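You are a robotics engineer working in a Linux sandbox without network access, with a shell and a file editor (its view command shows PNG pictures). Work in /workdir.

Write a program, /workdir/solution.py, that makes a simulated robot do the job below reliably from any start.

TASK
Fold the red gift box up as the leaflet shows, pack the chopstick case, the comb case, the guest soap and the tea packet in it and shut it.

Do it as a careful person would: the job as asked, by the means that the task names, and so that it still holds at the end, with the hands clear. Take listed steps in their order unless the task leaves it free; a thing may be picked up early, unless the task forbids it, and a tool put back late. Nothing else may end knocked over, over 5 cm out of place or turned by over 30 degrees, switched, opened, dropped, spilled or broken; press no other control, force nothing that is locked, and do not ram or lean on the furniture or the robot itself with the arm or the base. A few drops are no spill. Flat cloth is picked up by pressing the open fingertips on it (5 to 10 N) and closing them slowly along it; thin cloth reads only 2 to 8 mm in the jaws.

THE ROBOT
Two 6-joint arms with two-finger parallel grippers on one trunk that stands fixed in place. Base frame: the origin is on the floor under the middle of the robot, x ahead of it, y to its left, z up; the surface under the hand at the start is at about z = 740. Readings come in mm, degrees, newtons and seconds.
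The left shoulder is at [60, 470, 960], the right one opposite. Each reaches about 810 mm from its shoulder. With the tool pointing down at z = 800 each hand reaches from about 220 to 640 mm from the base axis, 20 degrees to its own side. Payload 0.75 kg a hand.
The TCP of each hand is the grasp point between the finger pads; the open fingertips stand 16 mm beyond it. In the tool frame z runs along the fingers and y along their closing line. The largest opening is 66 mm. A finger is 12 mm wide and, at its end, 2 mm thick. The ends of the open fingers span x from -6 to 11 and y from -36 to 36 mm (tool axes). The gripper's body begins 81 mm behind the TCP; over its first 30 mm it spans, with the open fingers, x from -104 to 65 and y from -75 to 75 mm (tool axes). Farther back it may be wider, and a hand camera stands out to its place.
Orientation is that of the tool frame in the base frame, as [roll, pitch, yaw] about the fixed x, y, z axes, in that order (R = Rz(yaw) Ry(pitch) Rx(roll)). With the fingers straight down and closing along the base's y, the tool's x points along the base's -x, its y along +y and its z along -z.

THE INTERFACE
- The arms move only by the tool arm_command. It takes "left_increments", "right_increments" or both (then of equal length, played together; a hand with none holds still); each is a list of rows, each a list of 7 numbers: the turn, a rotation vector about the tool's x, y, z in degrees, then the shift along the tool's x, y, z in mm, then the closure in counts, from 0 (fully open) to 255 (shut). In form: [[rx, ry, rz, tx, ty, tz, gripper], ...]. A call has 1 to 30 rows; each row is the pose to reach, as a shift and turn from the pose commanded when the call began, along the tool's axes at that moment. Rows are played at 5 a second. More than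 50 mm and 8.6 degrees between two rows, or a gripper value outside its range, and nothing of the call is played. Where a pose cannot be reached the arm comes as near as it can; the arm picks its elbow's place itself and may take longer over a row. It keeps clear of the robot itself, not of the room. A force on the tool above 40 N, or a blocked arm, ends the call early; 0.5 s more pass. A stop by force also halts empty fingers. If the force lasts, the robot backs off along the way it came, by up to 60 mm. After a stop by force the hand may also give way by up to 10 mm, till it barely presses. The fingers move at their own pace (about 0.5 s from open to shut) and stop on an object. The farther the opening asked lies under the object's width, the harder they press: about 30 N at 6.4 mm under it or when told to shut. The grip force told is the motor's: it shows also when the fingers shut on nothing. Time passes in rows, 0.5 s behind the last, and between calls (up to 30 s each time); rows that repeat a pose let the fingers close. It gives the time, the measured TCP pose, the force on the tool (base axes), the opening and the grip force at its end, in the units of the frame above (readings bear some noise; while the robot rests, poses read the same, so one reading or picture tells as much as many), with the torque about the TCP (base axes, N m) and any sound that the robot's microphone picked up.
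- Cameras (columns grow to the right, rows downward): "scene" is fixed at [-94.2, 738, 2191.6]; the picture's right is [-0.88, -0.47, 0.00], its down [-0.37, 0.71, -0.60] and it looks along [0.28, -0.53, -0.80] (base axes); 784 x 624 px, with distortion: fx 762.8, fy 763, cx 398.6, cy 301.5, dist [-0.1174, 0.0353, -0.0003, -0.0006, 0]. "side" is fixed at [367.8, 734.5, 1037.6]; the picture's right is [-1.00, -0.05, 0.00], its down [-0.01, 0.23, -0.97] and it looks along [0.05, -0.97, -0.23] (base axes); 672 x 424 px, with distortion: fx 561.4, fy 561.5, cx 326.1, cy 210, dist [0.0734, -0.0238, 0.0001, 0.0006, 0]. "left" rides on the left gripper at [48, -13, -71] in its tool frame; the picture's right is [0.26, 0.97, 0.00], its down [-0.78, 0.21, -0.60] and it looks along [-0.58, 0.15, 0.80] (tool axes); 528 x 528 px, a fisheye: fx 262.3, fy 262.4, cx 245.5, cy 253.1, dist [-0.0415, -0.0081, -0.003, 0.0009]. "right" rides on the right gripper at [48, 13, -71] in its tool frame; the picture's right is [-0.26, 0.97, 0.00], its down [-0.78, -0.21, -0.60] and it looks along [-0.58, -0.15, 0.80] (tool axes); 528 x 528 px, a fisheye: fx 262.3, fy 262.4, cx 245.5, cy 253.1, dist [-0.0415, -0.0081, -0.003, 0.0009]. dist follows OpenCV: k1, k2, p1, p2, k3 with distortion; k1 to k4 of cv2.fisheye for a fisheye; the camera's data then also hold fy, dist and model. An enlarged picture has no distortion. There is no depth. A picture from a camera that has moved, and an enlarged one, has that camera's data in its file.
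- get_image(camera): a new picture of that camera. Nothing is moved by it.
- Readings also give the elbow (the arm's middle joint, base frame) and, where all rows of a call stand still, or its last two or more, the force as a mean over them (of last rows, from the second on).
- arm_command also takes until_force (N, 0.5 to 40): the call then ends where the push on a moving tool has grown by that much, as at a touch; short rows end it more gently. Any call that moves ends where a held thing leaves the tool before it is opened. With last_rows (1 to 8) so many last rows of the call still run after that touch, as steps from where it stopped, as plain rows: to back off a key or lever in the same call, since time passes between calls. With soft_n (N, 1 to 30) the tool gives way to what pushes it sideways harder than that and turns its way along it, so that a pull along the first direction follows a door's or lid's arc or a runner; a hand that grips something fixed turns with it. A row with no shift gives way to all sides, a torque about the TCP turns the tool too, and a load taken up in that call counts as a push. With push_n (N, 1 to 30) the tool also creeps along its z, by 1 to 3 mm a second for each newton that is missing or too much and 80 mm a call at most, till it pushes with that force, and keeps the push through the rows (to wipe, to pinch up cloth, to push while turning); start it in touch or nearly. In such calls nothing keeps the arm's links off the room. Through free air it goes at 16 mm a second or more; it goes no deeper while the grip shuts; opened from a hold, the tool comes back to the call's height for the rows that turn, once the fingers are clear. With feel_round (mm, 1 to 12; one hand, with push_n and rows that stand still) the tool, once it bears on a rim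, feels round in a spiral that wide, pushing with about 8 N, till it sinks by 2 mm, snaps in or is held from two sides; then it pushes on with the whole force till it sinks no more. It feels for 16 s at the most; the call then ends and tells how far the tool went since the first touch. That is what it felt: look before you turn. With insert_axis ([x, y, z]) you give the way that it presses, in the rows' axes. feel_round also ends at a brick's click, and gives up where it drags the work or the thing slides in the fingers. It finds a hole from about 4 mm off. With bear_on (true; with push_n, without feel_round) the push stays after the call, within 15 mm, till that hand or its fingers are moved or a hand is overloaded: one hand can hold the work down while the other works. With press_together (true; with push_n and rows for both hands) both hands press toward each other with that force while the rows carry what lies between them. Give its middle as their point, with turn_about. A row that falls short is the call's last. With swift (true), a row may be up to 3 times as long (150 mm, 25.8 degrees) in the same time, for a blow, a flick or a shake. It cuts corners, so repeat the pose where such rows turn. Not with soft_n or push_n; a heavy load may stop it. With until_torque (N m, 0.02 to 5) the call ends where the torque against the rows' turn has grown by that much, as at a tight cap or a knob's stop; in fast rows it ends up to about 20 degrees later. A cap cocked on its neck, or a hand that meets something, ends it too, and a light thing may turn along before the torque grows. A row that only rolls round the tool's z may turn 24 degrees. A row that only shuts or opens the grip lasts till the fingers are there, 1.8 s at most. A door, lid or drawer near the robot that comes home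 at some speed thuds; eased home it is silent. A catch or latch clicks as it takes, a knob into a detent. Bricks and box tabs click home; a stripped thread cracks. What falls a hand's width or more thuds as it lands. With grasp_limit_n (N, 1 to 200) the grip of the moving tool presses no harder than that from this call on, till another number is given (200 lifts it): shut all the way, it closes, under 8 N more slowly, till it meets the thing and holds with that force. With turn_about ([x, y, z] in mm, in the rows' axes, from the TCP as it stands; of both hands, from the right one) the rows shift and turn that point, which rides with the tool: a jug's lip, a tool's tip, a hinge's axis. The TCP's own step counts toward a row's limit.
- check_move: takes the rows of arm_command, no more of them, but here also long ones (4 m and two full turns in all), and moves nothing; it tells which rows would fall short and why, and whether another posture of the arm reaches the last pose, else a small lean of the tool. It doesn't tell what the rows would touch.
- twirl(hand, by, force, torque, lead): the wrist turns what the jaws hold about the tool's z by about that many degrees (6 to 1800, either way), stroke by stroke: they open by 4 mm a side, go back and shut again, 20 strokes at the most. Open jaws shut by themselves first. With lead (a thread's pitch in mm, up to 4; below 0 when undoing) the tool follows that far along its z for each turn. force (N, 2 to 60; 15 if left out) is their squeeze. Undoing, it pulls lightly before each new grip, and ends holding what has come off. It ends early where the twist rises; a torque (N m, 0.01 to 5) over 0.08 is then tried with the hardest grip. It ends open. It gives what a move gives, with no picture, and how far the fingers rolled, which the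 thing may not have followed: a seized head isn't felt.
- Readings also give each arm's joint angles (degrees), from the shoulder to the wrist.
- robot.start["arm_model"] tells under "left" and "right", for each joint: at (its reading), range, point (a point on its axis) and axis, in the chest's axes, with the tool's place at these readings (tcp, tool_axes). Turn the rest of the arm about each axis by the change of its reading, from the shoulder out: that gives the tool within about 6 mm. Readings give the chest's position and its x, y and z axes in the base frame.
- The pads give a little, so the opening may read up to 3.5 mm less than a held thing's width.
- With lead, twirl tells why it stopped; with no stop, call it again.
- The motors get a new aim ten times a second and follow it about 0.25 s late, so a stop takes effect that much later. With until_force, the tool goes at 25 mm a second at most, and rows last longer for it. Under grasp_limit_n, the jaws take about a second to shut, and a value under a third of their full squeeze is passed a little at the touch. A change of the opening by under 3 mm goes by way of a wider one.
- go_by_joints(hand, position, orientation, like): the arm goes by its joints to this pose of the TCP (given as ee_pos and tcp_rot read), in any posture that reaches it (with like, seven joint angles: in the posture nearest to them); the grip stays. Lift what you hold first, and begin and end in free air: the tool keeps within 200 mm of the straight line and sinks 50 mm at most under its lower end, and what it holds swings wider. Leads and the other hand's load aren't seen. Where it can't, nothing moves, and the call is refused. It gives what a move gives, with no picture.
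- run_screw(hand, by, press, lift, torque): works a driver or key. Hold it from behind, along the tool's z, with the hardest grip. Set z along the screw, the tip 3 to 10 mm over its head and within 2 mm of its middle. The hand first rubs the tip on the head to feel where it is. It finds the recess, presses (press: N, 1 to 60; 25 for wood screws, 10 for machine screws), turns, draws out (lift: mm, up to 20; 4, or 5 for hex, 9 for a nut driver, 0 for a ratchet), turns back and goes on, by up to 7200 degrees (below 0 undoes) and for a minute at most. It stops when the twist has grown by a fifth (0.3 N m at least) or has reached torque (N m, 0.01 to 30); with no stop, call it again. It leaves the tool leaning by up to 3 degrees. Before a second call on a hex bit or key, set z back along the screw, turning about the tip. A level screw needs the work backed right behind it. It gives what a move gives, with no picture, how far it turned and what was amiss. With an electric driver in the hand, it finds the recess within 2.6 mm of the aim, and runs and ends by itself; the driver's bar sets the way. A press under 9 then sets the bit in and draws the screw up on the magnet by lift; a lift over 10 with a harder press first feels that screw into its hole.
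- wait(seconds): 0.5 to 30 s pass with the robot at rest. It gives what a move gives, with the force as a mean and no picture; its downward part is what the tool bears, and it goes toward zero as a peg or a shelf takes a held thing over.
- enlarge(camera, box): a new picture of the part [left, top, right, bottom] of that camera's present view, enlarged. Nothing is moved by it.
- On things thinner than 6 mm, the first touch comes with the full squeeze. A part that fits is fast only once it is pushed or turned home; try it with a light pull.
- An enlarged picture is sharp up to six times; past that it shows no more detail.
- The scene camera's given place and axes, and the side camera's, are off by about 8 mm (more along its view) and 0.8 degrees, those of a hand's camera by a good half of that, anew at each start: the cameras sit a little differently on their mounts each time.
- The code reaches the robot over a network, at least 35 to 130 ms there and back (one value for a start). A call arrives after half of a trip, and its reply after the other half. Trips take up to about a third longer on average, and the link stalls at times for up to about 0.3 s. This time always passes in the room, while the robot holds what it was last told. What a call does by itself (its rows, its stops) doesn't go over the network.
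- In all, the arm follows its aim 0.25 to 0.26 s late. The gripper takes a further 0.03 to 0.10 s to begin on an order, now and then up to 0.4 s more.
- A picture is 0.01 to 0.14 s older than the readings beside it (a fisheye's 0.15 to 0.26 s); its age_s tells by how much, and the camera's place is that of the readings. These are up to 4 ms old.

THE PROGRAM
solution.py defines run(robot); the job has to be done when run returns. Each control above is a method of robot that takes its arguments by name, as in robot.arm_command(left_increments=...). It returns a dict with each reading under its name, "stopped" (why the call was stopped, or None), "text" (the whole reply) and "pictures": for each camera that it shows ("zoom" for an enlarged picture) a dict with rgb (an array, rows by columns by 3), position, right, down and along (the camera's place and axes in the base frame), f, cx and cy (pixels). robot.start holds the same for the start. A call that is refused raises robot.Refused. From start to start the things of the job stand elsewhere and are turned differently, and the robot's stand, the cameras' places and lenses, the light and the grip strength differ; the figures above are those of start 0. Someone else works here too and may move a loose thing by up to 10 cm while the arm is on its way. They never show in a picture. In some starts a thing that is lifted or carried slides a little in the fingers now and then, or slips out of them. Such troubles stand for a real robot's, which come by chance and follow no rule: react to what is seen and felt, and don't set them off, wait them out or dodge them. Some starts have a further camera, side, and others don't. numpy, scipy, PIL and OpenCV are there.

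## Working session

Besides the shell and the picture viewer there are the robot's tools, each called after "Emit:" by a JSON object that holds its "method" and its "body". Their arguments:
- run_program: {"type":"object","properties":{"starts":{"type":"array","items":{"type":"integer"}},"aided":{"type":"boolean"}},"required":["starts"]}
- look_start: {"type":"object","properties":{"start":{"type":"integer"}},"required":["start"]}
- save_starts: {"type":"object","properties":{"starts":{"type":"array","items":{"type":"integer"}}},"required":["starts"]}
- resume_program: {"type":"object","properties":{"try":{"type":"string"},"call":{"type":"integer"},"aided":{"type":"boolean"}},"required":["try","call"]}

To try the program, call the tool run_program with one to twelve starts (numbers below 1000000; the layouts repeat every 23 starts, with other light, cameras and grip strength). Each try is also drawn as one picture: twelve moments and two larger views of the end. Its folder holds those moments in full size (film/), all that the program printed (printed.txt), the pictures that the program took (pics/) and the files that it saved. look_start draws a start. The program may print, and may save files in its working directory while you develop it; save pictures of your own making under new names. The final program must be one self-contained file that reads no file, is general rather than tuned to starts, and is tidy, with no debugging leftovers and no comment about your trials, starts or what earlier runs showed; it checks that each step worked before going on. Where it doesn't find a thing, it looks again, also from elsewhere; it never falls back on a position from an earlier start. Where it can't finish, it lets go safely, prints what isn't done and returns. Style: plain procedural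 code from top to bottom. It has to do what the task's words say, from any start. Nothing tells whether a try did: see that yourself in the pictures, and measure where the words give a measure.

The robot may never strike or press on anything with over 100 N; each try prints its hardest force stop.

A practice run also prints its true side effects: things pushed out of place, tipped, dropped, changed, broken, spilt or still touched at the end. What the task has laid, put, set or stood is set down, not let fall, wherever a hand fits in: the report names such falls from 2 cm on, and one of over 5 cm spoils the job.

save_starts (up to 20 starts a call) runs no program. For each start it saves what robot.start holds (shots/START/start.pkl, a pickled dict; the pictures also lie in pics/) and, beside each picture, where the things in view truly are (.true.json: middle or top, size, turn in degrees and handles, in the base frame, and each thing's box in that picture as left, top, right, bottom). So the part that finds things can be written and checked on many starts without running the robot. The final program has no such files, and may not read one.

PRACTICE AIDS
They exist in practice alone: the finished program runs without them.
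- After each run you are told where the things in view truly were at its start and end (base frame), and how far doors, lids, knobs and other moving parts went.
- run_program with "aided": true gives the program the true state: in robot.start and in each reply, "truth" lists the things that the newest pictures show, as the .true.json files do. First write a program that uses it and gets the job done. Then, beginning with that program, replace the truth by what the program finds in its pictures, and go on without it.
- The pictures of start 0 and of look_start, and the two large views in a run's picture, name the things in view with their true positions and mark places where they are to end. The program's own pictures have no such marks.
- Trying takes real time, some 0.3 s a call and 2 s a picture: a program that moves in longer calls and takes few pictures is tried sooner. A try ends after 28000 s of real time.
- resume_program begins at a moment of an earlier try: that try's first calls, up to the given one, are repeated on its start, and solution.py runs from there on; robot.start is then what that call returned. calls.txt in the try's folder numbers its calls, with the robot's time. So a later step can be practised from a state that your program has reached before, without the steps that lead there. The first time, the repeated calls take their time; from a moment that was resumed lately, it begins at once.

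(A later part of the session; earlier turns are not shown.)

```bash
cd /workdir && ls && wc -l src/*.py dev/*.py && cat src/a_kin.py src/b_arm.py
```

```text
build.py
dev
dry.py
pics
runs
sheet.py
shots
solution.py
src
start0
   110 src/a_kin.py
   227 src/b_arm.py
   107 src/c_model.py
   124 src/d_cam.py
    46 src/e_calib.py
    45 src/g_hold.py
   240 src/h_fold.py
    89 src/i_pack.py
   123 src/j_lid.py
     5 dev/b1.py
    12 dev/b2.py
     9 dev/b3.py
     9 dev/b4.py
    14 dev/b5.py
    13 dev/b6.py
     9 dev/b7.py
    18 dev/base0.py
    42 dev/best.py
    83 dev/box.py
    41 dev/cam.py
    88 dev/devtools.py
    23 dev/e1.py
    36 dev/e2.py
    21 dev/e3.py
    62 dev/geo.py
    18 dev/items.py
    31 dev/kin.py
    11 dev/lg.py
  1065 dev/lib.py
    38 dev/m.py
    14 dev/mv.py
     7 dev/pr.py
    13 dev/t1.py
    38 dev/t2.py
    26 dev/t3.py
    10 dev/t4.py
    21 dev/t5.py
     8 dev/t6.py
    11 dev/t7.py
    30 dev/x1.py
    30 dev/x1_grasp_pitch.py
    27 dev/x2.py
    34 dev/x3.py
    31 dev/x4.py
    31 dev/x4_fork.py
    22 dev/x5.py
    22 dev/x6.py
    65 dev/x7.py
    35 dev/x8.py
    27 dev/x9.py
    45 dev/y1.py
  3306 total
import re

import numpy as np
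import cv2
from scipy.ndimage import map_coordinates
from scipy.optimize import least_squares
from scipy.spatial.transform import Rotation

# ---------------------------------------------------------------- geometry

X, Y, Z = np.eye(3)
TABLE = 740.0
SIDE = {'left': 1, 'right': -1}
OTHER = {'left': 'right', 'right': 'left'}
TIP = np.array([3.1, 0.0, 16.0])
FLANGE = np.array([[0, 0, 1], [0, 1, 0], [-1, 0, 0.0]])
LINKS = np.array([[0, 0, 0], [59.55, 0, 300], [200, 0, 0], [100, 0, 0], [104.7, 0, 0], [95, 0, 0]])
LIMITS = np.array([[-175, 175], [-104, 70], [2, 178], [-175, 175], [-105, 126], [-175, 175.0]])


class Failed(Exception):
    """A step that could not be done."""


class Stopped(Failed):
    """A move that the robot ended early."""


def vec(*values):
    return np.array(values, float)


def cosd(degrees):
    return np.cos(np.radians(degrees))


def sind(degrees):
    return np.sin(np.radians(degrees))


def unit(v):
    return v / (np.linalg.norm(v) + 1e-12)


def rot(axis, degrees):
    a = np.radians(degrees)
    x, y, z = axis
    k = np.array([[0, -z, y], [z, 0, -x], [-y, x, 0.0]])
    return np.eye(3) + np.sin(a) * k + (1 - np.cos(a)) * k @ k


def turn(rotvec):
    return rot(unit(np.asarray(rotvec, float)), np.linalg.norm(rotvec))


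def turn_vector(R):
    return Rotation.from_matrix(R).as_rotvec(degrees=True)


def tool(azimuth, tilt, spin):
    """Fingers down, spun about the vertical, then the wrist leaned by tilt toward the azimuth."""
    a = np.radians(azimuth)
    return rot((-np.sin(a), np.cos(a), 0), tilt) @ rot(Z, spin) @ np.diag([-1.0, 1, -1])


def drop(R):
    """How far the lowest corner of the shut fingertips lies under their middle."""
    return 5 * abs(R[2, 0]) + 1.5 * abs(R[2, 1])


def chain(hand, q):
    """TCP place and axes, joint places and joint axes for joint angles q."""
    p, R, points, axes = vec(60, 470 * SIDE[hand], 960), np.eye(3), [], []
    for axis, angle, link in zip((Z, Y, Y, X, Y, X), q - vec(0, 0, 90, 0, 0, 0), LINKS):
        points.append(p)
        axes.append(R @ axis)
        R = R @ rot(axis, angle)
        p = p + R @ link
    return p, R @ FLANGE, np.array(points), np.array(axes)


def solve_joints(hand, p, R, near):
    """Joint angles that put the TCP at p with axes R, or None when out of reach."""
    w = p - 199.7 * R[:, 2] - vec(60, 470 * SIDE[hand], 960)
    upper, d = np.hypot(59.55, 300), np.linalg.norm(w)
    if d > upper + 299:
        return None
    bend = np.degrees(np.arctan2(300, 59.55))
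    waist = np.degrees(np.arctan2(w[1], w[0]))
    shoulder = bend - np.degrees(np.arctan2(w[2], np.hypot(w[0], w[1]))
                                 + np.arccos((upper ** 2 + d * d - 9e4) / (2 * upper * d)))
    elbow = 270 - bend - np.degrees(np.arccos((upper ** 2 + 9e4 - d * d) / (600 * upper)))
    M = (rot(Z, waist) @ rot(Y, shoulder + elbow - 90)).T @ R @ FLANGE.T
    a, b, c = np.degrees([np.arctan2(M[1, 0], -M[2, 0]), np.arccos(np.clip(M[0, 0], -1, 1)),
                          np.arctan2(M[0, 1], M[0, 2])])
    options = [vec(waist, shoulder, elbow, a, b, c),
               vec(waist, shoulder, elbow, a % 360 - 180, -b, c % 360 - 180)]
    return min(options, key=lambda q: np.abs(q - near)[3:5].sum())


def gravity_torque(hand, q):
    p, R, points, axes = chain(hand, q)
    masses = ((1, points[1] + 0.69 * (points[2] - points[1]), 0.79),
              (2, points[2] + 0.52 * (points[3] - points[2]), 0.32),
              (3, (points[3] + points[4]) / 2, 0.41), (5, p + R @ vec(-12, 0, -108), 0.81))
    torque = np.zeros(6)
    for last, centre, mass in masses:
        arm = (centre - points[:last + 1]) / 1000
        torque[:last + 1] += 9.81 * mass * (axes[:last + 1, 1] * arm[:, 0] - axes[:last + 1, 0] * arm[:, 1])
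    return torque


# ---------------------------------------------------------------- moving the arms

STATE = {}
ARM = {}
OPEN, SHUT = 0, 255
GIVE = vec(0.15, 0.16, 0.13, 0.6, 0.35, 1.0)


def counts(gap):
    """The gripper's closure for an opening in mm."""
    return int(round(255 * (1 - gap / 66)))


def begin(robot):
    STATE.update(robot=robot, reply=robot.start, clicks=0, carrying=False)
    for hand in SIDE:
        ARM[hand] = dict(offset=np.zeros(6), shift=np.zeros(3), mount=np.zeros(6), grip=OPEN,
                         band=vec(0.15, 0.82, 0.45, 0.27, 0.28, 0.3), sag=vec(0, 0.16, 0.11, 0.3, 0.3, 0),
                         heading=np.zeros(6), push=np.zeros(3), rests=[], adrift=False)
        ARM[hand]['aim'] = ARM[hand]['sent'] = read_joints(hand)


def read_joints(hand):
    reply, s = STATE['reply'], -SIDE[hand]
    coarse = np.array(reply[hand + '_joint angles'], float)[[0, 1, 3, 4, 5, 6]] * vec(s, 1, 1, s, 1, s)
    R = Rotation.from_euler('xyz', reply[hand + '_tcp_rot'], degrees=True).as_matrix()
    fine = solve_joints(hand, np.array(reply[hand + '_ee_pos'], float), R, coarse)
    return coarse if fine is None else np.clip(fine, coarse - 0.06, coarse + 0.06)


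def tip_at(hand, q):
    """True place and axes of the fingertips for the joint readings q."""
    p, R = chain(hand, q + ARM[hand]['offset'])[:2]
    return p + R @ TIP + ARM[hand]['shift'], R


def tip(hand):
    return tip_at(hand, read_joints(hand))


def aim(hand):
    return tip_at(hand, ARM[hand]['aim'])


def joints_for(hand, p, R, near=None):
    """Joint readings at which the fingertips truly have that pose; None if there are none."""
    arm = ARM[hand]
    near = vec(0, 0, 90, 0, 60, 0) if near is None else near + arm['offset']
    q = solve_joints(hand, p - R @ TIP - arm['shift'], R, near)
    if q is None:
        return None
    q = q - arm['offset']
    return q if np.all((q > LIMITS[:, 0] + 2) & (q < LIMITS[:, 1] - 1.5)) else None


def jump(hand, p, R):
    """Go by the joints, which also makes the commanded pose known."""
    q = solve_joints(hand, p, R, vec(0, 0, 90, 0, 60, 0))
    angles = Rotation.from_matrix(R).as_euler('xyz', degrees=True)
    STATE['reply'] = STATE['robot'].go_by_joints(hand=hand, position=p.tolist(), orientation=angles.tolist(),
                                                 like=STATE['reply'][hand + '_joint angles'])
    ARM[hand].update(sent=q, aim=read_joints(hand), heading=np.zeros(6), adrift=False)


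def regain(hand):
    """In free air, make the commanded pose known again if a stop has changed it."""
    if ARM[hand]['adrift']:
        jump(hand, *chain(hand, ARM[hand]['sent'])[:2])


def plan(hand, poses, speed, count=None):
    """Joint rows along straight pieces through the poses (place, axes), at speed mm/s."""
    q = ARM[hand]['aim']
    p, R = tip_at(hand, q)
    knots, times = [(p, R)], [0.0]
    for p1, R1 in poses:
        R1 = R if R1 is None else R1
        seconds = max(np.linalg.norm(p1 - p) / min(speed, 150),
                      np.linalg.norm(turn_vector(R1 @ R.T)) / min(30, 0.6 * speed))
        p, R = np.asarray(p1, float), R1
        knots.append((p, R))
        times.append(times[-1] + seconds + 1e-6)
    rows = []
    for t in np.linspace(0, times[-1], (count or int(np.ceil(times[-1] * 5))) + 1)[1:]:
        k = min(np.searchsorted(times, t) - 1, len(times) - 2)
        (p0, R0), (p1, R1) = knots[k], knots[k + 1]
        s = (t - times[k]) / (times[k + 1] - times[k])
        q = joints_for(hand, p0 + s * (p1 - p0), turn(s * turn_vector(R1 @ R0.T)) @ R0, q)
        if q is None:
            raise Failed('the %s hand cannot reach %s' % (hand, np.round(p1)))
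        rows.append(q)
    return rows


def split_long_rows(commands):
    result = {hand: [] for hand in commands}
    last = {hand: np.r_[ARM[hand]['sent'], rows[0][6]] for hand, rows in commands.items()}
    for row in zip(*commands.values()):
        pieces = 1
        for hand, q in zip(commands, row):
            (p0, R0), (p1, R1) = chain(hand, last[hand][:6])[:2], chain(hand, q[:6])[:2]
            size = max(np.linalg.norm(p1 - p0) / 46, np.linalg.norm(turn_vector(R1 @ R0.T)) / 8)
            pieces = max(pieces, int(np.ceil(size)))
        for hand, q in zip(commands, row):
            result[hand].extend(np.linspace(last[hand], q, pieces + 1)[1:])
            last[hand] = q
    return result


def closures(start, end, count):
    """Closures for count rows, in even steps that are large enough for the fingers to take directly."""
    steps = int(np.clip(abs(end - start) // 13, 1, count))
    return start + (end - start) * np.ceil(np.linspace(0, steps, count + 1)[1:] - 1e-6) / steps


def play(rows, grips=None, pushes=None, gradual=False, **options):
    """Play joint rows {hand: rows}, each joint led by its friction and held up against its sag."""
    count = max(len(r) for r in rows.values())
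    commands = {}
    for hand, qs in rows.items():
        arm, commands[hand] = ARM[hand], []
        grip = (grips or {}).get(hand, arm['grip'])
        jaws, arm['grip'] = closures(arm['grip'] if gradual else grip, grip, count), grip
        forces = np.linspace(arm['push'], (pushes or {}).get(hand, arm['push']), count + 1)[1:]
        for q, arm['push'], jaw in zip(list(qs) + [qs[-1]] * (count - len(qs)), forces, jaws):
            p, R, points, axes = chain(hand, q)
            load = np.cross(axes, p + R @ TIP - points) @ arm['push'] / 1000
            arm['heading'] = np.clip(arm['heading'] + (q - arm['aim']) / 0.04, -1, 1)
            arm['aim'] = q
            lead = arm['heading'] * arm['band'] - arm['sag'] * gravity_torque(hand, q) + GIVE * load
            commands[hand].append(np.r_[q + lead, jaw])
    send(commands, **options)


def send(commands, **options):
    """Send rows of joint angles and closures {hand: rows} as the robot's increments."""
    commands = split_long_rows(commands)
    for first in range(0, len(next(iter(commands.values()))), 30):
        increments = {}
        for hand, rows in commands.items():
            p0, R0 = chain(hand, ARM[hand]['sent'])[:2]
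            increments[hand + '_increments'] = []
            for row in rows[first:first + 30]:
                p, R = chain(hand, row[:6])[:2]
                increments[hand + '_increments'].append(
                    [*turn_vector(R0.T @ R).tolist(), *(R0.T @ (p - p0)).tolist(), int(round(row[6]))])
                ARM[hand]['sent'] = row[:6]
        reply = STATE['reply'] = STATE['robot'].arm_command(**increments, **options)
        STATE['clicks'] += sum(line.count('click') for line in reply['text'].splitlines() if 'heard' in line)
        if reply['stopped']:
            go_on(commands, first, reply['stopped'])
            return


def go_on(commands, first, reason):
    """A stop resets both hands' commands. Card slipping from the jaws is no reason not to play the remaining rows."""
    wanted = {hand: np.r_[ARM[hand]['sent'], ARM[hand]['grip']] for hand in SIDE}
    for hand in SIDE:
        q = read_joints(hand)
        ARM[hand].update(sent=q - ARM[hand]['sag'] * gravity_torque(hand, q), adrift=True)
    row = re.search(r'row (\d+)', reason)
    if 'left the tool' not in reason or not row or STATE['carrying']:
        for hand in SIDE:
            ARM[hand].update(aim=read_joints(hand), heading=np.zeros(6), push=np.zeros(3))
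        raise Stopped(reason)
    rest_of = {hand: rows[min(first + int(row[1]), len(rows) - 1):] for hand, rows in commands.items()}
    count = len(next(iter(rest_of.values())))
    send({hand: rest_of.get(hand, [wanted[hand]] * count) for hand in SIDE})


def move(hand, poses, speed=120, grip=None, push=None, gradual=False):
    play({hand: plan(hand, poses, speed)}, None if grip is None else {hand: grip},
         None if push is None else {hand: push}, gradual)


def swing(hand, poses, grip=None):
    """Go through the poses with all joints turning evenly, which suits large turns of the wrist in free air."""
    rows = [ARM[hand]['aim']]
    for p, R in poses:
        q = joints_for(hand, p, R)
        if q is None:
            raise Failed('the %s hand cannot reach %s' % (hand, np.round(p)))
        count = max(np.abs(q - rows[-1]).max() / 7.5, np.linalg.norm(p - tip_at(hand, rows[-1])[0]) / 30)
        rows.extend(np.linspace(rows[-1], q, int(count) + 2)[1:])
    play({hand: rows[1:]}, None if grip is None else {hand: grip})


def move_both(paths, speed=120, grips=None):
    play({hand: plan(hand, poses, speed) for hand, poses in paths.items()}, grips)


def move_together(paths, speed):
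    """Both hands set out and arrive at the same time."""
    count = max(len(plan(hand, poses, speed)) for hand, poses in paths.items())
    play({hand: plan(hand, poses, speed, count) for hand, poses in paths.items()})


def set_grip(hand, grip, **options):
    play({hand: [ARM[hand]['aim']] * 2}, {hand: grip}, **options)


def push(hand, force):
    """Lean on what the hand touches with this force, without going anywhere."""
    play({hand: [ARM[hand]['aim']] * 3}, None, {hand: force})


def withdraw(hand, distance, speed=120, grip=None):
    """Draw the hand back along its fingers."""
    p, R = aim(hand)
    move(hand, [(p - distance * R[:, 2], R)], speed, grip, np.zeros(3))


def note_rest(hand):
    """Learn the joints' friction and sag from where the arm has come to rest in free air."""
    arm, q = ARM[hand], read_joints(hand)
    arm['rests'].append((arm['sent'] - q, arm['heading'].copy(), gravity_torque(hand, q)))
    lag, heading, torque = (np.array(v) for v in zip(*arm['rests']))
    for j in (0, 1, 2, 4):
        A = np.vstack([np.stack([heading[:, j], -torque[:, j]], 1), [[0.7, 0], [0, 2.0]]])
        b = np.r_[lag[:, j], 0.7 * arm['band'][j], 2.0 * arm['sag'][j]]
        arm['band'][j], arm['sag'][j] = np.linalg.lstsq(A, b, rcond=None)[0]


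def rest(seconds=0.5):
    STATE['reply'] = STATE['robot'].wait(seconds=seconds)
```

```bash
cd /workdir && cat src/c_model.py src/j_lid.py dev/y1.py
```

```text
# ---------------------------------------------------------------- the box's shape
# Box axes: u from the front wall toward the lid, v to the left, w up; mm on the flat blank.

CARD = 1.5


def mirrored(half):
    return half + [(u, -v) for u, v in half[::-1]]


def make_panels():
    """name: (parent, a point on the crease, the crease's axis, outline)"""
    ear = [(58, 98.5), (58, 145.8), (62.3, 150), (95.1, 150), (109.1, 125), (111.1, 98.5)]
    wing = [(114.9, 92.7), (116.4, 100.7), (119.7, 108), (126.2, 116.5), (134.7, 124.5), (146.7, 132),
            (161.2, 141.1), (200.3, 141.1), (217.8, 92.7)]
    panels = {
        'base': (None, (0, 0), X, mirrored([(-56, 100.5), (56, 100.5)])),
        'front': ('base', (-56, 0), Y,
                  mirrored([(-102, 0.01), (-103.5, 5.5), (-107, 9.5), (-112.6, 11), (-112.6, 98.5), (-56, 98.5)])),
        'back': ('base', (56, 0), -Y, mirrored([(56, 98.5), (113, 98.5)])),
        'lid': ('back', (113, 0), -Y, mirrored([(113, 92.7), (222, 92.7)])),
        'tuck': ('lid', (222, 0), -Y,
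                 mirrored([(222, 88.1), (251.5, 88.1), (260, 86.4), (267, 81.7), (271.8, 74.5), (273.5, 66.1)]))}
    for side, s in SIDE.items():
        for name, parent, crease, outline in (
                ('front ear', 'front', 98.5, [(-u, v) for u, v in ear]),
                ('back ear', 'back', 98.5, ear),
                ('wing', 'lid', 92.7, wing),
                ('outer', 'base', 100.5, [(-56.5, 100.5), (-56.5, 157.7), (56.5, 157.7), (56.5, 100.5)]),
                ('top', side + ' outer', 157.7, [(-53.6, 157.7), (-53.4, 162.5), (53.4, 162.5), (53.6, 157.7)]),
                ('inner', side + ' top', 162.5, [(-53.4, 162.5), (-50.6, 217.8), (50.6, 217.8), (53.4, 162.5)])):
            panels[side + ' ' + name] = (parent, (0, crease * s), X * s, [(u, v * s) for u, v in outline])
    return panels


def sample_rim(outline, step=4.0):
    """Points along an outline with their outward directions, and the ring of points between them."""
    a = np.array(outline, float)
    b = np.roll(a, -1, 0)
    sense = np.sign((a[:, 0] * b[:, 1] - a[:, 1] * b[:, 0]).sum())
    points, normals, ring = [], [], []
    for p, q in zip(a, b):
        n, d = max(1, round(np.linalg.norm(q - p) / step)), unit(q - p)
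        for k in range(n):
            points.append([*(p + (q - p) * (k + 0.5) / n), 0])
            ring.append([*(p + (q - p) * k / n), 0])
            normals.append([sense * d[1], -sense * d[0], 0])
    return np.array(points), np.array(normals), np.array(ring)


def flat_outline():
    """The points of the panels' rims that border the table while the blank lies flat."""
    points, normals = [], []
    for name, (p, d, _) in RIMS.items():
        free = np.ones(len(p), bool)
        for panel in PANELS.values():
            outline = np.array(panel[3], np.float32)
            free &= np.array([cv2.pointPolygonTest(outline, (u, v), True) < -1 for u, v, _ in p + 3.3 * d])
        if name.endswith('inner'):
            free &= ~((np.abs(np.abs(p[:, 0]) - 30) < 13) & (np.abs(p[:, 1]) > 216))
        points.append(p[free])
        normals.append(d[free])
    return np.vstack(points), np.vstack(normals)


PANELS = make_panels()
RIMS = {name: sample_rim(panel[3]) for name, panel in PANELS.items()}
FLAT_POINTS, FLAT_NORMALS = flat_outline()
BOX = {'x': 0.0, 'y': 0.0, 'yaw': 0.0}


def frames(box):
    """For each panel the turn and shift that carry its flat coordinates into the room."""
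    result = {'base': (rot(Z, box['yaw']), vec(box['x'], box['y'], TABLE + CARD / 2))}
    for name, (parent, point, axis, _) in PANELS.items():
        if parent:
            (R, t), Q, p = result[parent], rot(axis, box.get(name, 0)), vec(*point, 0)
            result[name] = (R @ Q, t + R @ (p - Q @ p))
    return result


def at(u, v, w):
    """The room's point at box coordinates u, v and height w over the table."""
    return vec(BOX['x'], BOX['y'], TABLE) + rot(Z, BOX['yaw']) @ vec(u, v, w)


def in_box(p):
    return rot(Z, -BOX['yaw']) @ (p - vec(BOX['x'], BOX['y'], TABLE))


def lean(azimuth, tilt, spin):
    """tool(), with the directions counted from the box's u."""
    return tool(azimuth + BOX['yaw'], tilt, spin + BOX['yaw'])


def on_panel(name, u, v, w, angle=None):
    """The room's point at a panel's flat coordinates, with its crease at that angle."""
    R, t = frames(BOX if angle is None else dict(BOX, **{name: angle}))[name]
    return R @ vec(u, v, w) + t


def on_wall(end, angle, r, v, off):
    """The point r up the back (end 1) or front wall (end -1) at that angle, off its outer face."""
    c, s = np.cos(np.radians(angle)), np.sin(np.radians(angle))
    return at(end * (56 + r * c + off * s), v, CARD / 2 + r * s - off * c)


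# ---------------------------------------------------------------- the lid

def on_lid(slope, r, v, off):
    """The point r along the lid, which rises at that slope from its hinge, off its outer face."""
    hinge = on_wall(1, BOX['back'], 57, v, 0)
    return hinge + way(-r * cosd(slope) + off * sind(slope), 0, r * sind(slope) + off * cosd(slope))


def on_tuck(slope, bend, d, v, off):
    """The point d along the tuck flap, which is bent by that much, off its outer face."""
    a = slope - bend
    return on_lid(slope, 109, v, 0) + way(-d * cosd(a) + off * sind(a), 0, d * sind(a) + off * cosd(a))


def lid_state(slope, bend):  #dev
    BOX.update(lid=180 - BOX['back'] - slope, tuck=bend)  #dev


def hold_wall(hand):
    """Pinch a finished side wall and keep it down on the table."""
    R = lean(0, 0, 180)
    swing(hand, [(at(-20, 98 * SIDE[hand], 110), R)], counts(30))
    move(hand, [(at(-20, 98 * SIDE[hand], 30), R)], 80)
    set_grip(hand, SHUT)
    push(hand, -14 * Z)


def leave_wall(hand):
    ARM[hand]['aim'] = read_joints(hand)
    play({hand: [ARM[hand]['aim']] * 3}, {hand: counts(24)}, {hand: np.zeros(3)})
    move(hand, [(aim(hand)[0] * vec(1, 1, 0) + (TABLE + 110) * Z, None)], 80)
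    regain(hand)


def bend_tuck(hand):
    """Pinch the tuck flap from the side and roll the wrist to crease it."""
    s, slope = SIDE[hand], 180 - BOX['back'] - BOX.get('lid', 0)

    def pinch(bend, v=72):
        return on_tuck(slope, bend, 30, s * v, 0), rot(way(0, -1), bend + 90 - slope) @ lean(90 * s, 90, 90 * s)

    swing(hand, [pinch(0, 170)], counts(50))
    move(hand, [pinch(0)], 80)
    set_grip(hand, SHUT)
    for bend in (25, 50, 75, 100, 112, 80, 52):  #dev
        lid_state(slope, bend)  #dev
        move(hand, [pinch(bend)], 60)  #dev
        rep('tuck %d' % bend, hand, 'tuck', 'lid', 'back')  #dev
    set_grip(hand, counts(24))
    move(hand, [pinch(52, 160)])


def fold_wing(hand):
    """Push the wing far round with the shut fingertips, so that it keeps a right angle."""
    s, name = SIDE[hand], hand + ' wing'

    def pose(angle, off, azimuth):
        return on_panel(name, 113 + 54, s * (92.7 + 39), -off, angle), lean(s * azimuth, 62, -90 * s)

    steps = ((0, 16, 74), (15, 6, 76), (40, 4, 80), (80, 4, 90), (110, 4, 96), (135, 3, 100), (155, 1, 104))
    p, R = pose(*steps[0])
    swing(hand, [(p + way(0, 40 * s, 50), R)], SHUT)
    move(hand, [(p, R)], 80)
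    for st in steps[1:]:  #dev
        globals()['steps'](hand, name, [(st[0], pose(*st))], 50, ('lid', 'back'))  #dev
    rest(10)
    BOX[name] = 88
    move(hand, [pose(135, 8, 100), pose(110, 8, 96), pose(80, 10, 90)], 80)
    withdraw(hand, 60)
    rep('out', hand, name, 'lid', 'back')  #dev


def steer(slope, bend, gap):
    """The open left hand over the lid's corner: its front finger on the tuck flap, the other just above the lid."""
    front = on_tuck(slope, bend, 30, 0, 1.5)
    forward = max(0, np.degrees(np.arcsin(34 / gap)) - slope)
    R = rot(way(0, -1), forward) @ lean(90, 15, 90)
    return front + gap / 2 * way(cosd(forward), 0, sind(forward)), R


def back_the_box():
    """Set the right fingertips behind the back wall, so that the box cannot slide away."""
    wrist = way(0.52, -0.42, 0.744)
    across = unit(np.cross(wrist, way(1, 0)))
    R = np.stack([np.cross(across, -wrist), across, -wrist], 1)
    if R[:, 0] @ way(1, 0) > 0:
        R = R @ rot(Z, 180)
    p = on_wall(1, BOX['back'], 33, 0, 5)
    swing('right', [(p + way(50, -140, 60), R)], counts(46))
    move('right', [(p + way(25, 0, 15), R)])
    move('right', [(p, R)], 25)


def shut_lid():
    def go(slope, bend, gap):  #dev
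        lid_state(slope, bend); mark('steer %d' % slope)  #dev
        move('left', [steer(slope, bend, gap)], 30, counts(gap), gradual=True)  #dev
        rep('steer %d %d' % (slope, bend), 'left', 'lid', 'tuck', 'left wing', 'right wing', 'back', 'front')  #dev

    slope = 180 - BOX['back'] - BOX['lid']
    p, R = steer(slope, 48, 66)
    swing('left', [(p + way(-20, 150, 50), R)], OPEN)
    move('left', [(p + way(8, 0, 45), R), (p + way(5, 0, 10), R)])
    for step in ((slope, 50, 66), (slope - 6, 70, 66), (84, 88, 66), (72, 94, 66), (60, 96, 66)):
        go(*step)
    snap('60')  #dev
    look()
    mark('backstop')  #dev
    back_the_box()
    for step in ((50, 97, 66), (40, 98, 66), (32, 99, 60), (26, 99, 54), (21, 97, 50), (17, 93, 50)):
        go(*step)
    snap('17')  #dev
    R = rot(way(0, 1), 8) @ lean(90, 15, 90)
    for slope in (14, 8, 3, -1):
        lid_state(slope, 85); mark('press')  #dev
        move('left', [(on_lid(slope, 70, 0, 2) + 25 * way(-cosd(8), 0, sind(8)), R)], 20)
        rep('press %d' % slope, 'left', 'lid', 'tuck', 'left wing', 'right wing', 'back', 'front')  #dev
    rest(20)
    snap('pressed')  #dev
    move('left', [(aim('left')[0] + 60 * Z, None)], 30)
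    withdraw('right', 60)
def run(robot):
    boot(robot)
    if phase('cal'):
        for h in SIDE: print(h,calibrate(h)); park(h)
        for h in SIDE: print(touch_blank(h)); park(h)
    if phase('slide'):
        bring(378,-92,0)
    if phase('lift'):
        move('right',[(at(0,-200,110),None)]); press({'left':(0,10,tool(90,35,10))},18); look(); lift_flap('right')
    if phase('crease'):
        crease_walls(); snap('creased')
    if phase('back'):
        look(); raise_back_wall(); take('scene'); truth('back')
    if phase('front'):
        look(); raise_front_wall(); snap('walls')
    if phase('ears'):
        look(); hold_inside(); let_go('left'); move('left',[(at(30,190,90),None)]); look()
        fold_ear('left','back'); mark('erect'); right_the_back_wall(); fold_ear('left','front'); mark('erect2'); right_the_front_wall(); snap('ears')
    if phase('leftflap'):
        look(); lift_flap('left'); leave_flap('left'); mark('knee'); bend_knee('left'); take('scene'); repf('free','left')
    if phase('leftroll'):
        look(); roll_side('left'); snap('left')
    if phase('carry'):
        let_go('right',height=70); move('right',[(at(-30,-150,130),None)]); regain('right'); carry_box('left',420,40,0); swing('right',[(at(20,-190,130),lean(-90,20,0))]); truth('carried')
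    if phase('rightears'):
        look(); fold_ear('right','back'); swing('right',[(at(-20,-200,120),lean(-110,25,0))]); fold_ear('right','front'); snap('ears')
    if phase('rightflap'):
        look(); bend_knee('right'); take('scene'); repf('free','right')
    if phase('rightroll'):
        look(); roll_side('right'); snap('right')
    if phase('topack'):
        leave_wall('left'); stand_by('left'); look(); carry_box('right',345,-45,0); leave_wall('right'); stand_by('right'); take('scene'); look()
    if phase('pack'):
        for n in ITEMS: take('scene'); look(); pack(n,item_truth(n))
        snap('packed')
    if phase('tuck'):
        look(); hold_wall('right'); bend_tuck('left'); snap('tuck')
    if phase('leftwing'):
        look(); fold_wing('left'); snap('wing')
    if phase('rightwing'):
        look(); hold_wall('left'); leave_wall('right'); stand_by('right'); fold_wing('right'); snap('wing')
    if phase('close'):
        BOX['tuck']=50; leave_wall('left'); stand_by('left'); stand_by('right'); take('scene'); look(); shut_lid(); snap('free'); stand_by('left'); stand_by('right')
        for k in range(3): rest(20); take('scene'); rep('after','left','lid','tuck','left wing','right wing','back','front')
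        snap('end')
```

```bash
cd /workdir && cat src/d_cam.py src/e_calib.py src/g_hold.py src/i_pack.py
```

```text
# ---------------------------------------------------------------- cameras

def camera_pose(picture):
    u, _, vt = np.linalg.svd(np.stack([picture['right'], picture['down'], picture['along']], 1))
    return u @ vt, np.array(picture['position'], float)


def project(picture, points, pose=None):
    R, t = pose or picture['pose']
    c = (np.asarray(points, float) - t) @ R
    x, y, z = c[..., 0], c[..., 1], c[..., 2]
    k = picture.get('dist')
    if picture.get('model') == 'fisheye':
        r = np.hypot(x, y) + 1e-9
        angle = np.arctan2(r, z)
        a2 = np.minimum(angle, 1.5) ** 2
        s = angle * (1 + a2 * (k[0] + a2 * (k[1] + a2 * (k[2] + a2 * k[3])))) / r
        a, b = x * s, y * s
    else:
        a, b = x / np.maximum(z, 1e-3), y / np.maximum(z, 1e-3)
        if picture.get('model') == 'radial':
            r2 = np.minimum(a * a + b * b, 1.5)
            s = 1 + r2 * (k[0] + r2 * (k[1] + r2 * k[4]))
            a, b = (a * s + 2 * k[2] * a * b + k[3] * (r2 + 2 * a * a),
                    b * s + k[2] * (r2 + 2 * b * b) + 2 * k[3] * a * b)
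    return np.stack([picture['f'] * a + picture['cx'], picture.get('fy', picture['f']) * b + picture['cy']], -1)


def hand_camera(hand, q):
    """True pose of a hand's camera at the joint readings q."""
    s, mount = SIDE[hand], ARM[hand]['mount']
    p, R = tip_at(hand, q)
    axes = np.array([[0.2559 * s, -0.7757, -0.5769], [0.9667, 0.2054 * s, 0.1525 * s], [0, -0.5968, 0.8024]])
    return R @ turn(mount[3:]) @ axes, p + R @ (vec(48, -13 * s, -70.5) + mount[:3] - TIP)


def take(camera):
    picture = STATE['robot'].get_image(camera=camera)['pictures'][camera]
    picture['camera'] = camera
    if camera in SIDE:
        picture['joints'] = read_joints(camera)
        picture['pose'] = hand_camera(camera, picture['joints'])
    else:
        picture['pose'] = STATE.get(camera) or camera_pose(picture)
    return picture


def card_maps(picture):
    """How red each pixel is, and its green value, in which card and table differ most."""
    if 'red' not in picture:
        f = cv2.GaussianBlur(picture['rgb'].astype(np.float32), (0, 0), 0.6) + 2
        picture['red'], picture['green'] = (f[..., 0] - np.maximum(f[..., 1], f[..., 2])) / f[..., 0], f[..., 1]
    return picture['red'], picture['green']


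def find_edges(picture, pixels, normals, reach):
    """Offset along each normal to the nearest step from card to something bright, and whether there is one."""
    red, green = card_maps(picture)
    s = np.arange(-reach - 3, reach + 3.01, 0.5)
    c = pixels[:, None, :] + s[None, :, None] * normals[:, None, :]
    r, g = (map_coordinates(m, [c[..., 1], c[..., 0]], order=1) for m in (red, green))
    middle, g0, g1 = (g[:, :-12] + g[:, 12:]) / 2, g[:, 6:-6], g[:, 7:-5]
    step = (r[:, :-12] > 0.42) & (r[:, 12:] < 0.25) & (g[:, 12:] > 1.6 * g[:, :-12]) & (g0 <= middle) & (g1 > middle)
    offsets = s[6:-6] + 0.5 * (middle - g0) / np.maximum(g1 - g0, 1e-3)
    best = np.arange(len(pixels)), np.argmin(np.where(step, np.abs(offsets), 1e9), 1)
    return offsets[best], step[best]


def edge_normals(picture, points, along, outward, pose):
    pixels = project(picture, points, pose)
    t = project(picture, points + along, pose) - pixels
    n = np.stack([t[:, 1], -t[:, 0]], 1) / (np.linalg.norm(t, axis=1)[:, None] + 1e-9)
    return pixels, n * np.sign(((project(picture, points + outward, pose) - pixels) * n).sum(1))[:, None]


def fit_camera(picture, reaches=(40, 30, 20, 14, 10, 6, 4, 3, 3)):
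    """The camera's true pose from the flat blank's outline, with its weight matrix; None if too little shows."""
    (R0, t0), (B, b) = picture['pose'], frames(BOX)['base']
    points, outward = FLAT_POINTS @ B.T + b, FLAT_NORMALS @ B.T
    points = points + np.where(((t0 - points) * outward).sum(1) > 0, -CARD / 2, CARD / 2)[:, None] * Z
    x, prior = np.zeros(6), vec(10, 10, 10, 4, 4, 4) ** -2

    def pose(x):
        return turn(x[3:]) @ R0, t0 + x[:3]

    for reach in reaches:
        pixels, normals = edge_normals(picture, points, np.cross(Z, outward), outward, pose(x))
        d, ok = find_edges(picture, pixels, normals, reach)
        if ok.sum() < 30:
            return None
        J = np.stack([((project(picture, points[ok], pose(x + 0.01 * e)) - pixels[ok]) * normals[ok]).sum(1) * 100
                      for e in np.eye(6)], 1)
        d, dx = d[ok], np.zeros(6)
        for _ in range(5):
            w = 1 / (1 + ((d - J @ dx) / (0.15 * reach)) ** 2) / (0.15 * reach + 0.3) ** 2
            weight = J.T @ (J * w[:, None]) + np.diag(prior)
            dx = np.linalg.solve(weight, J.T @ (w * d) - prior * x)
        x = x + dx
    close = np.abs(d - J @ dx) < 1
    return (pose(x), weight) if close.sum() > 60 and close.mean() > 0.8 else None


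def fit_arm(hand, views, touches=()):
    """Joint offsets, shift and camera mount that explain the camera poses seen at the given joint readings."""
    arm = ARM[hand]
    spread = vec(0.7, 0.7, 0.7, 4, 4, 4, 7, 7, 1.5, 4, 4, 4, 0.5, 0.5, 0.5)
    roots = [np.linalg.cholesky(np.linalg.inv(np.linalg.inv(w) + np.diag(vec(.3, .3, .3, .07, .07, .07) ** 2))).T
             for _, _, w in views]

    def errors(x):
        arm.update(offset=x[:6], shift=x[6:9], mount=x[9:])
        result = []
        for (q, (R, t), _), root in zip(views, roots):
            Rm, tm = hand_camera(hand, q)
            result.extend(root @ np.r_[tm - t, turn_vector(Rm @ R.T)])
        for q in touches:
            p, R = tip_at(hand, q)
            result.append((p[2] - drop(R) - TABLE - CARD) / 0.1)
        return np.r_[result, x / spread]

    fit = least_squares(errors, np.r_[arm['offset'], arm['shift'], arm['mount']], loss='soft_l1', f_scale=2)
    return np.sqrt(np.mean(errors(fit.x)[:6 * len(views)] ** 2))


# ---------------------------------------------------------------- getting ready

def park_pose(hand):
    return vec(250, 400 * SIDE[hand], 985), tool(0, 0, 0)


def park(hand):
    p, R = aim(hand)
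    move(hand, [(vec(p[0], p[1], max(p[2], 930)), R), park_pose(hand)], 220)


def calibrate(hand):
    """Look at the flat blank from many postures and learn where the hand truly is."""
    s, views = SIDE[hand], []
    for x, y, z, azimuth, tilt, spin in (
            (330, 30, 900, 130, 25, -30), (400, 0, 860, 170, 35, -10), (330, -10, 830, 110, 35, 20),
            (300, 40, 850, 80, 25, 50), (370, 60, 880, 110, 5, 0), (390, 20, 830, 120, 25, -60),
            (310, 0, 870, 140, 35, -100), (290, -20, 840, 100, 30, -60)):
        p = vec(x + 0.5 * (BOX['x'] - 350), s * y + 0.6 * BOX['y'], z)
        R = tool(s * azimuth, tilt, s * spin)
        while joints_for(hand, p, R) is None or joints_for(hand, p, R)[2] < 25:
            p = p + 10 * unit(vec(60, 470 * s, z) - p)
        move(hand, [(p, R)], 200)
        rest()
        note_rest(hand)
        picture = take(hand)
        found = fit_camera(picture)
        if found:
            views.append((picture['joints'], *found))
            error = fit_arm(hand, views)
    if len(views) < 5 or error > 3:
        raise Failed('the %s hand could not take its bearings from the blank' % hand)
    ARM[hand]['views'] = views
    return len(views), error


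def touch_blank(hand):
    s, views = SIDE[hand], ARM[hand]['views']
    R = tool(s * 110, 35 if hand == 'left' else 15, 0)
    move(hand, [(at(0, 70 * s, 30), R)], 150, SHUT)
    move(hand, [(at(0, 70 * s, -4), R)], 30)
    error = fit_arm(hand, views, [read_joints(hand)])
    move(hand, [(at(0, 70 * s, 60), R)])
    return len(views), error


# ---------------------------------------------------------------- holding, sliding and lifting the card

def way(u, v, w=0):
    """The room's direction for a direction in box axes."""
    return rot(Z, BOX['yaw']) @ vec(u, v, w)


def press(spots, force, grip=SHUT):
    """Set the fingertips on the card, {hand: (u, v, axes)}, and press with that force."""
    move_both({hand: [(at(u, v, 25), R)] for hand, (u, v, R) in spots.items()}, 150, dict.fromkeys(spots, grip))
    move_both({hand: [(at(u, v, CARD + drop(R) - 0.5), R)] for hand, (u, v, R) in spots.items()}, 40)
    play({hand: [ARM[hand]['aim']] * 3 for hand in spots}, None, dict.fromkeys(spots, -force * Z))


def slide_box(x, y, yaw):
    """Draw the card over the table under both hands' fingertips."""
    press({'left': (10, 130, tool(110, 10, -20)), 'right': (30, -130, tool(-110, 0, 20))}, 5)
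    spots = {hand: in_box(tip(hand)[0]) * vec(1, 1, 0) for hand in SIDE}
    start, goal = vec(BOX['x'], BOX['y'], BOX['yaw']), vec(x, y, yaw)
    paths = {hand: [vec(*pose[:2], aim(hand)[0][2]) + rot(Z, pose[2]) @ spots[hand]
                    for pose in np.linspace(start, goal, 5)[1:]] for hand in SIDE}
    drags = {}
    for hand in SIDE:
        ahead = unit(paths[hand][-1] - aim(hand)[0])
        force = 11 - 5 * ahead @ unit(aim(hand)[0] - vec(60, 470 * SIDE[hand], TABLE))
        drags[hand] = force * (0.5 * ahead - Z)
    play({hand: [ARM[hand]['aim']] for hand in SIDE}, None, drags)
    move_together({hand: [(p, None) for p in paths[hand]] for hand in SIDE}, 40)
    move_together({hand: [(aim(hand)[0] + (paths[hand][-1] - tip(hand)[0]) * vec(1, 1, 0), None)] for hand in SIDE}, 25)
    left, right = tip('left')[0], tip('right')[0]
    line, was = left - right, spots['left'] - spots['right']
    yaw = np.degrees(np.arctan2(was[0], was[1]) - np.arctan2(line[0], line[1]))
    centre = (left + right - rot(Z, yaw) @ (spots['left'] + spots['right'])) / 2
    BOX.update(x=centre[0], y=centre[1], yaw=yaw)
    let_go('left', 'right')


def let_go(*hands, height=40):
    """Take the push off without drawing the card along, and lift the hands."""
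    for hand in hands:
        ARM[hand]['aim'] = read_joints(hand)
    play({hand: plan(hand, [(tip(hand)[0] + 2 * Z, None)], 10, 2) for hand in hands}, None, dict.fromkeys(hands, np.zeros(3)))
    move_both({hand: [(aim(hand)[0] + height * Z, None)] for hand in hands})


# ---------------------------------------------------------------- picking and placing

# name: length, width, height
ITEMS = {'guest soap': (62, 40, 18), 'tea packet': (58, 42, 18), 'comb case': (85, 36, 16),
         'chopstick case': (140, 26, 17)}
# name: u, v, the height it rests at, the direction of its length, how far from its middle the hand stands along u
PLACES = {'guest soap': (-2, 52, CARD, 0, -9), 'tea packet': (-2, -52, CARD, 0, -9), 'comb case': (1, 0, CARD, 0, -12),
          'chopstick case': (-14, 0, CARD + 18, 90, 0)}

HAND_POINTS = np.array([(x, y, -d) for d, xs, ys in ((0, (0,), (-33, 0, 33)), (50, (-22, 22), (-55, 0, 55)),
                                                     (90, (-22, 20, 62), (-26, 0, 26)), (90, (-22, 20), (-76, -50, 50, 76)),
                                                     (115, (-113, -90, -65), (-23, 0, 23))) for x in xs for y in ys])
TALL = [(vec(542, 335, 740), vec(20, 115, 145)), (vec(325, 295, 740), vec(11, 11, 80)), (vec(415, 295, 740), vec(11, 11, 80))]


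def ease(hand, p, R):
    """How far the joints stay from where the arm works badly, in degrees; below zero it is no good."""
    q = joints_for(hand, p, R)
    return -99 if q is None else min(q[2] - 35, q[4] - 25, 122 - q[4], 64 - q[1], 165 - abs(q[5]))


def room(p, R):
    """How far the hand stays from the things that stand in its way."""
    points = p + HAND_POINTS @ R.T
    return min(np.linalg.norm(np.maximum(np.abs(points - middle) - half, 0), axis=1).min() for middle, half in TALL) - 8


def grips_on(item):
    """Ways to take a lying thing across its width, the plainest first: (cost, direction of its length, axes)."""
    ways = []
    for flip in (0, 180):
        for skew in (0, -12, 12, -24, 24):
            for along in (0, -8, 8, -16, 16, -24, 24, -32, 32):
                for across in (0, -8, 8):
                    spin = item['yaw'] + flip + skew
                    R = rot(Z, spin) @ rot(X, across) @ tool(0, along, 0)
                    ways.append((abs(along) + 2.5 * abs(across) + 1.5 * abs(skew), spin, R))
    return sorted(ways, key=lambda way: way[0])


def take_item(hand, name, p, R):
    """Close the jaws on the thing at p and lift it."""
    width = ITEMS[name][1]
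    move(hand, [(vec(*aim(hand)[0][:2], max(aim(hand)[0][2], TABLE + 150)), None)])
    swing(hand, [(vec(*p[:2], TABLE + 150), R)], OPEN)
    move(hand, [(p + 35 * Z, R)])
    move(hand, [(p, R)], 40)
    set_grip(hand, SHUT, grasp_limit_n=20)
    STATE['carrying'] = True
    rep('took', hand)  #dev
    move(hand, [(p + 20 * Z, R)], 40)
    move(hand, [(vec(*p[:2], TABLE + 110), R)])


def set_down(hand, name, p, R):
    move(hand, [(p - 15 * R[:, 2], R)], 80)
    move(hand, [(p - 2 * Z, R)], 20)
    rep('down', hand)  #dev
    STATE['carrying'] = False
    set_grip(hand, counts(ITEMS[name][1] + 6), grasp_limit_n=200)


def stand_by(hand):
    """Take the hand out sideways, clear of the box and its lid."""
    move(hand, [(at(-40, 220 * SIDE[hand], 150), None)])


def pack(name, item):
    hand = 'left' if item['y'] > BOX['y'] else 'right'
    u, v, floor, direction, offset = PLACES[name]
    for cost, spin, R in grips_on(item):
        for goal in (180,) if direction == 0 else (90, -90):
            low = 5 + ITEMS[name][1] / 2 * abs(R[2, 1])
            p = vec(item['x'], item['y'], TABLE + low) - offset * vec(cosd(spin), sind(spin), 0)
            p1 = at(u + offset, v, floor + low + abs(v) / 20)
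            R1 = rot(way(1, 0), 8 * np.sign(v)) @ rot(Z, BOX['yaw'] + goal - spin) @ R
            if min(ease(hand, p, R), ease(hand, p1, R1), room(p, R)) > 0 and R1[:, 2] @ way(1, 0) > -0.05 and R1[2, 2] < -0.95:
                print(name, hand, cost, joints_for(hand, p, R), joints_for(hand, p1, R1))  #dev
                mark(name)  #dev
                take_item(hand, name, p, R)
                way_in = [(at(-40, 220 * SIDE[hand], 110), R1), (at(-40, 0.8 * v, 105), R1), (p1 - 65 * R1[:, 2], R1)]
                swing(hand, way_in[:1])
                move(hand, way_in[1:])
                set_down(hand, name, p1, R1)
                move(hand, way_in[::-1], 100)
                return
    raise Failed('no way to take the ' + name)
```

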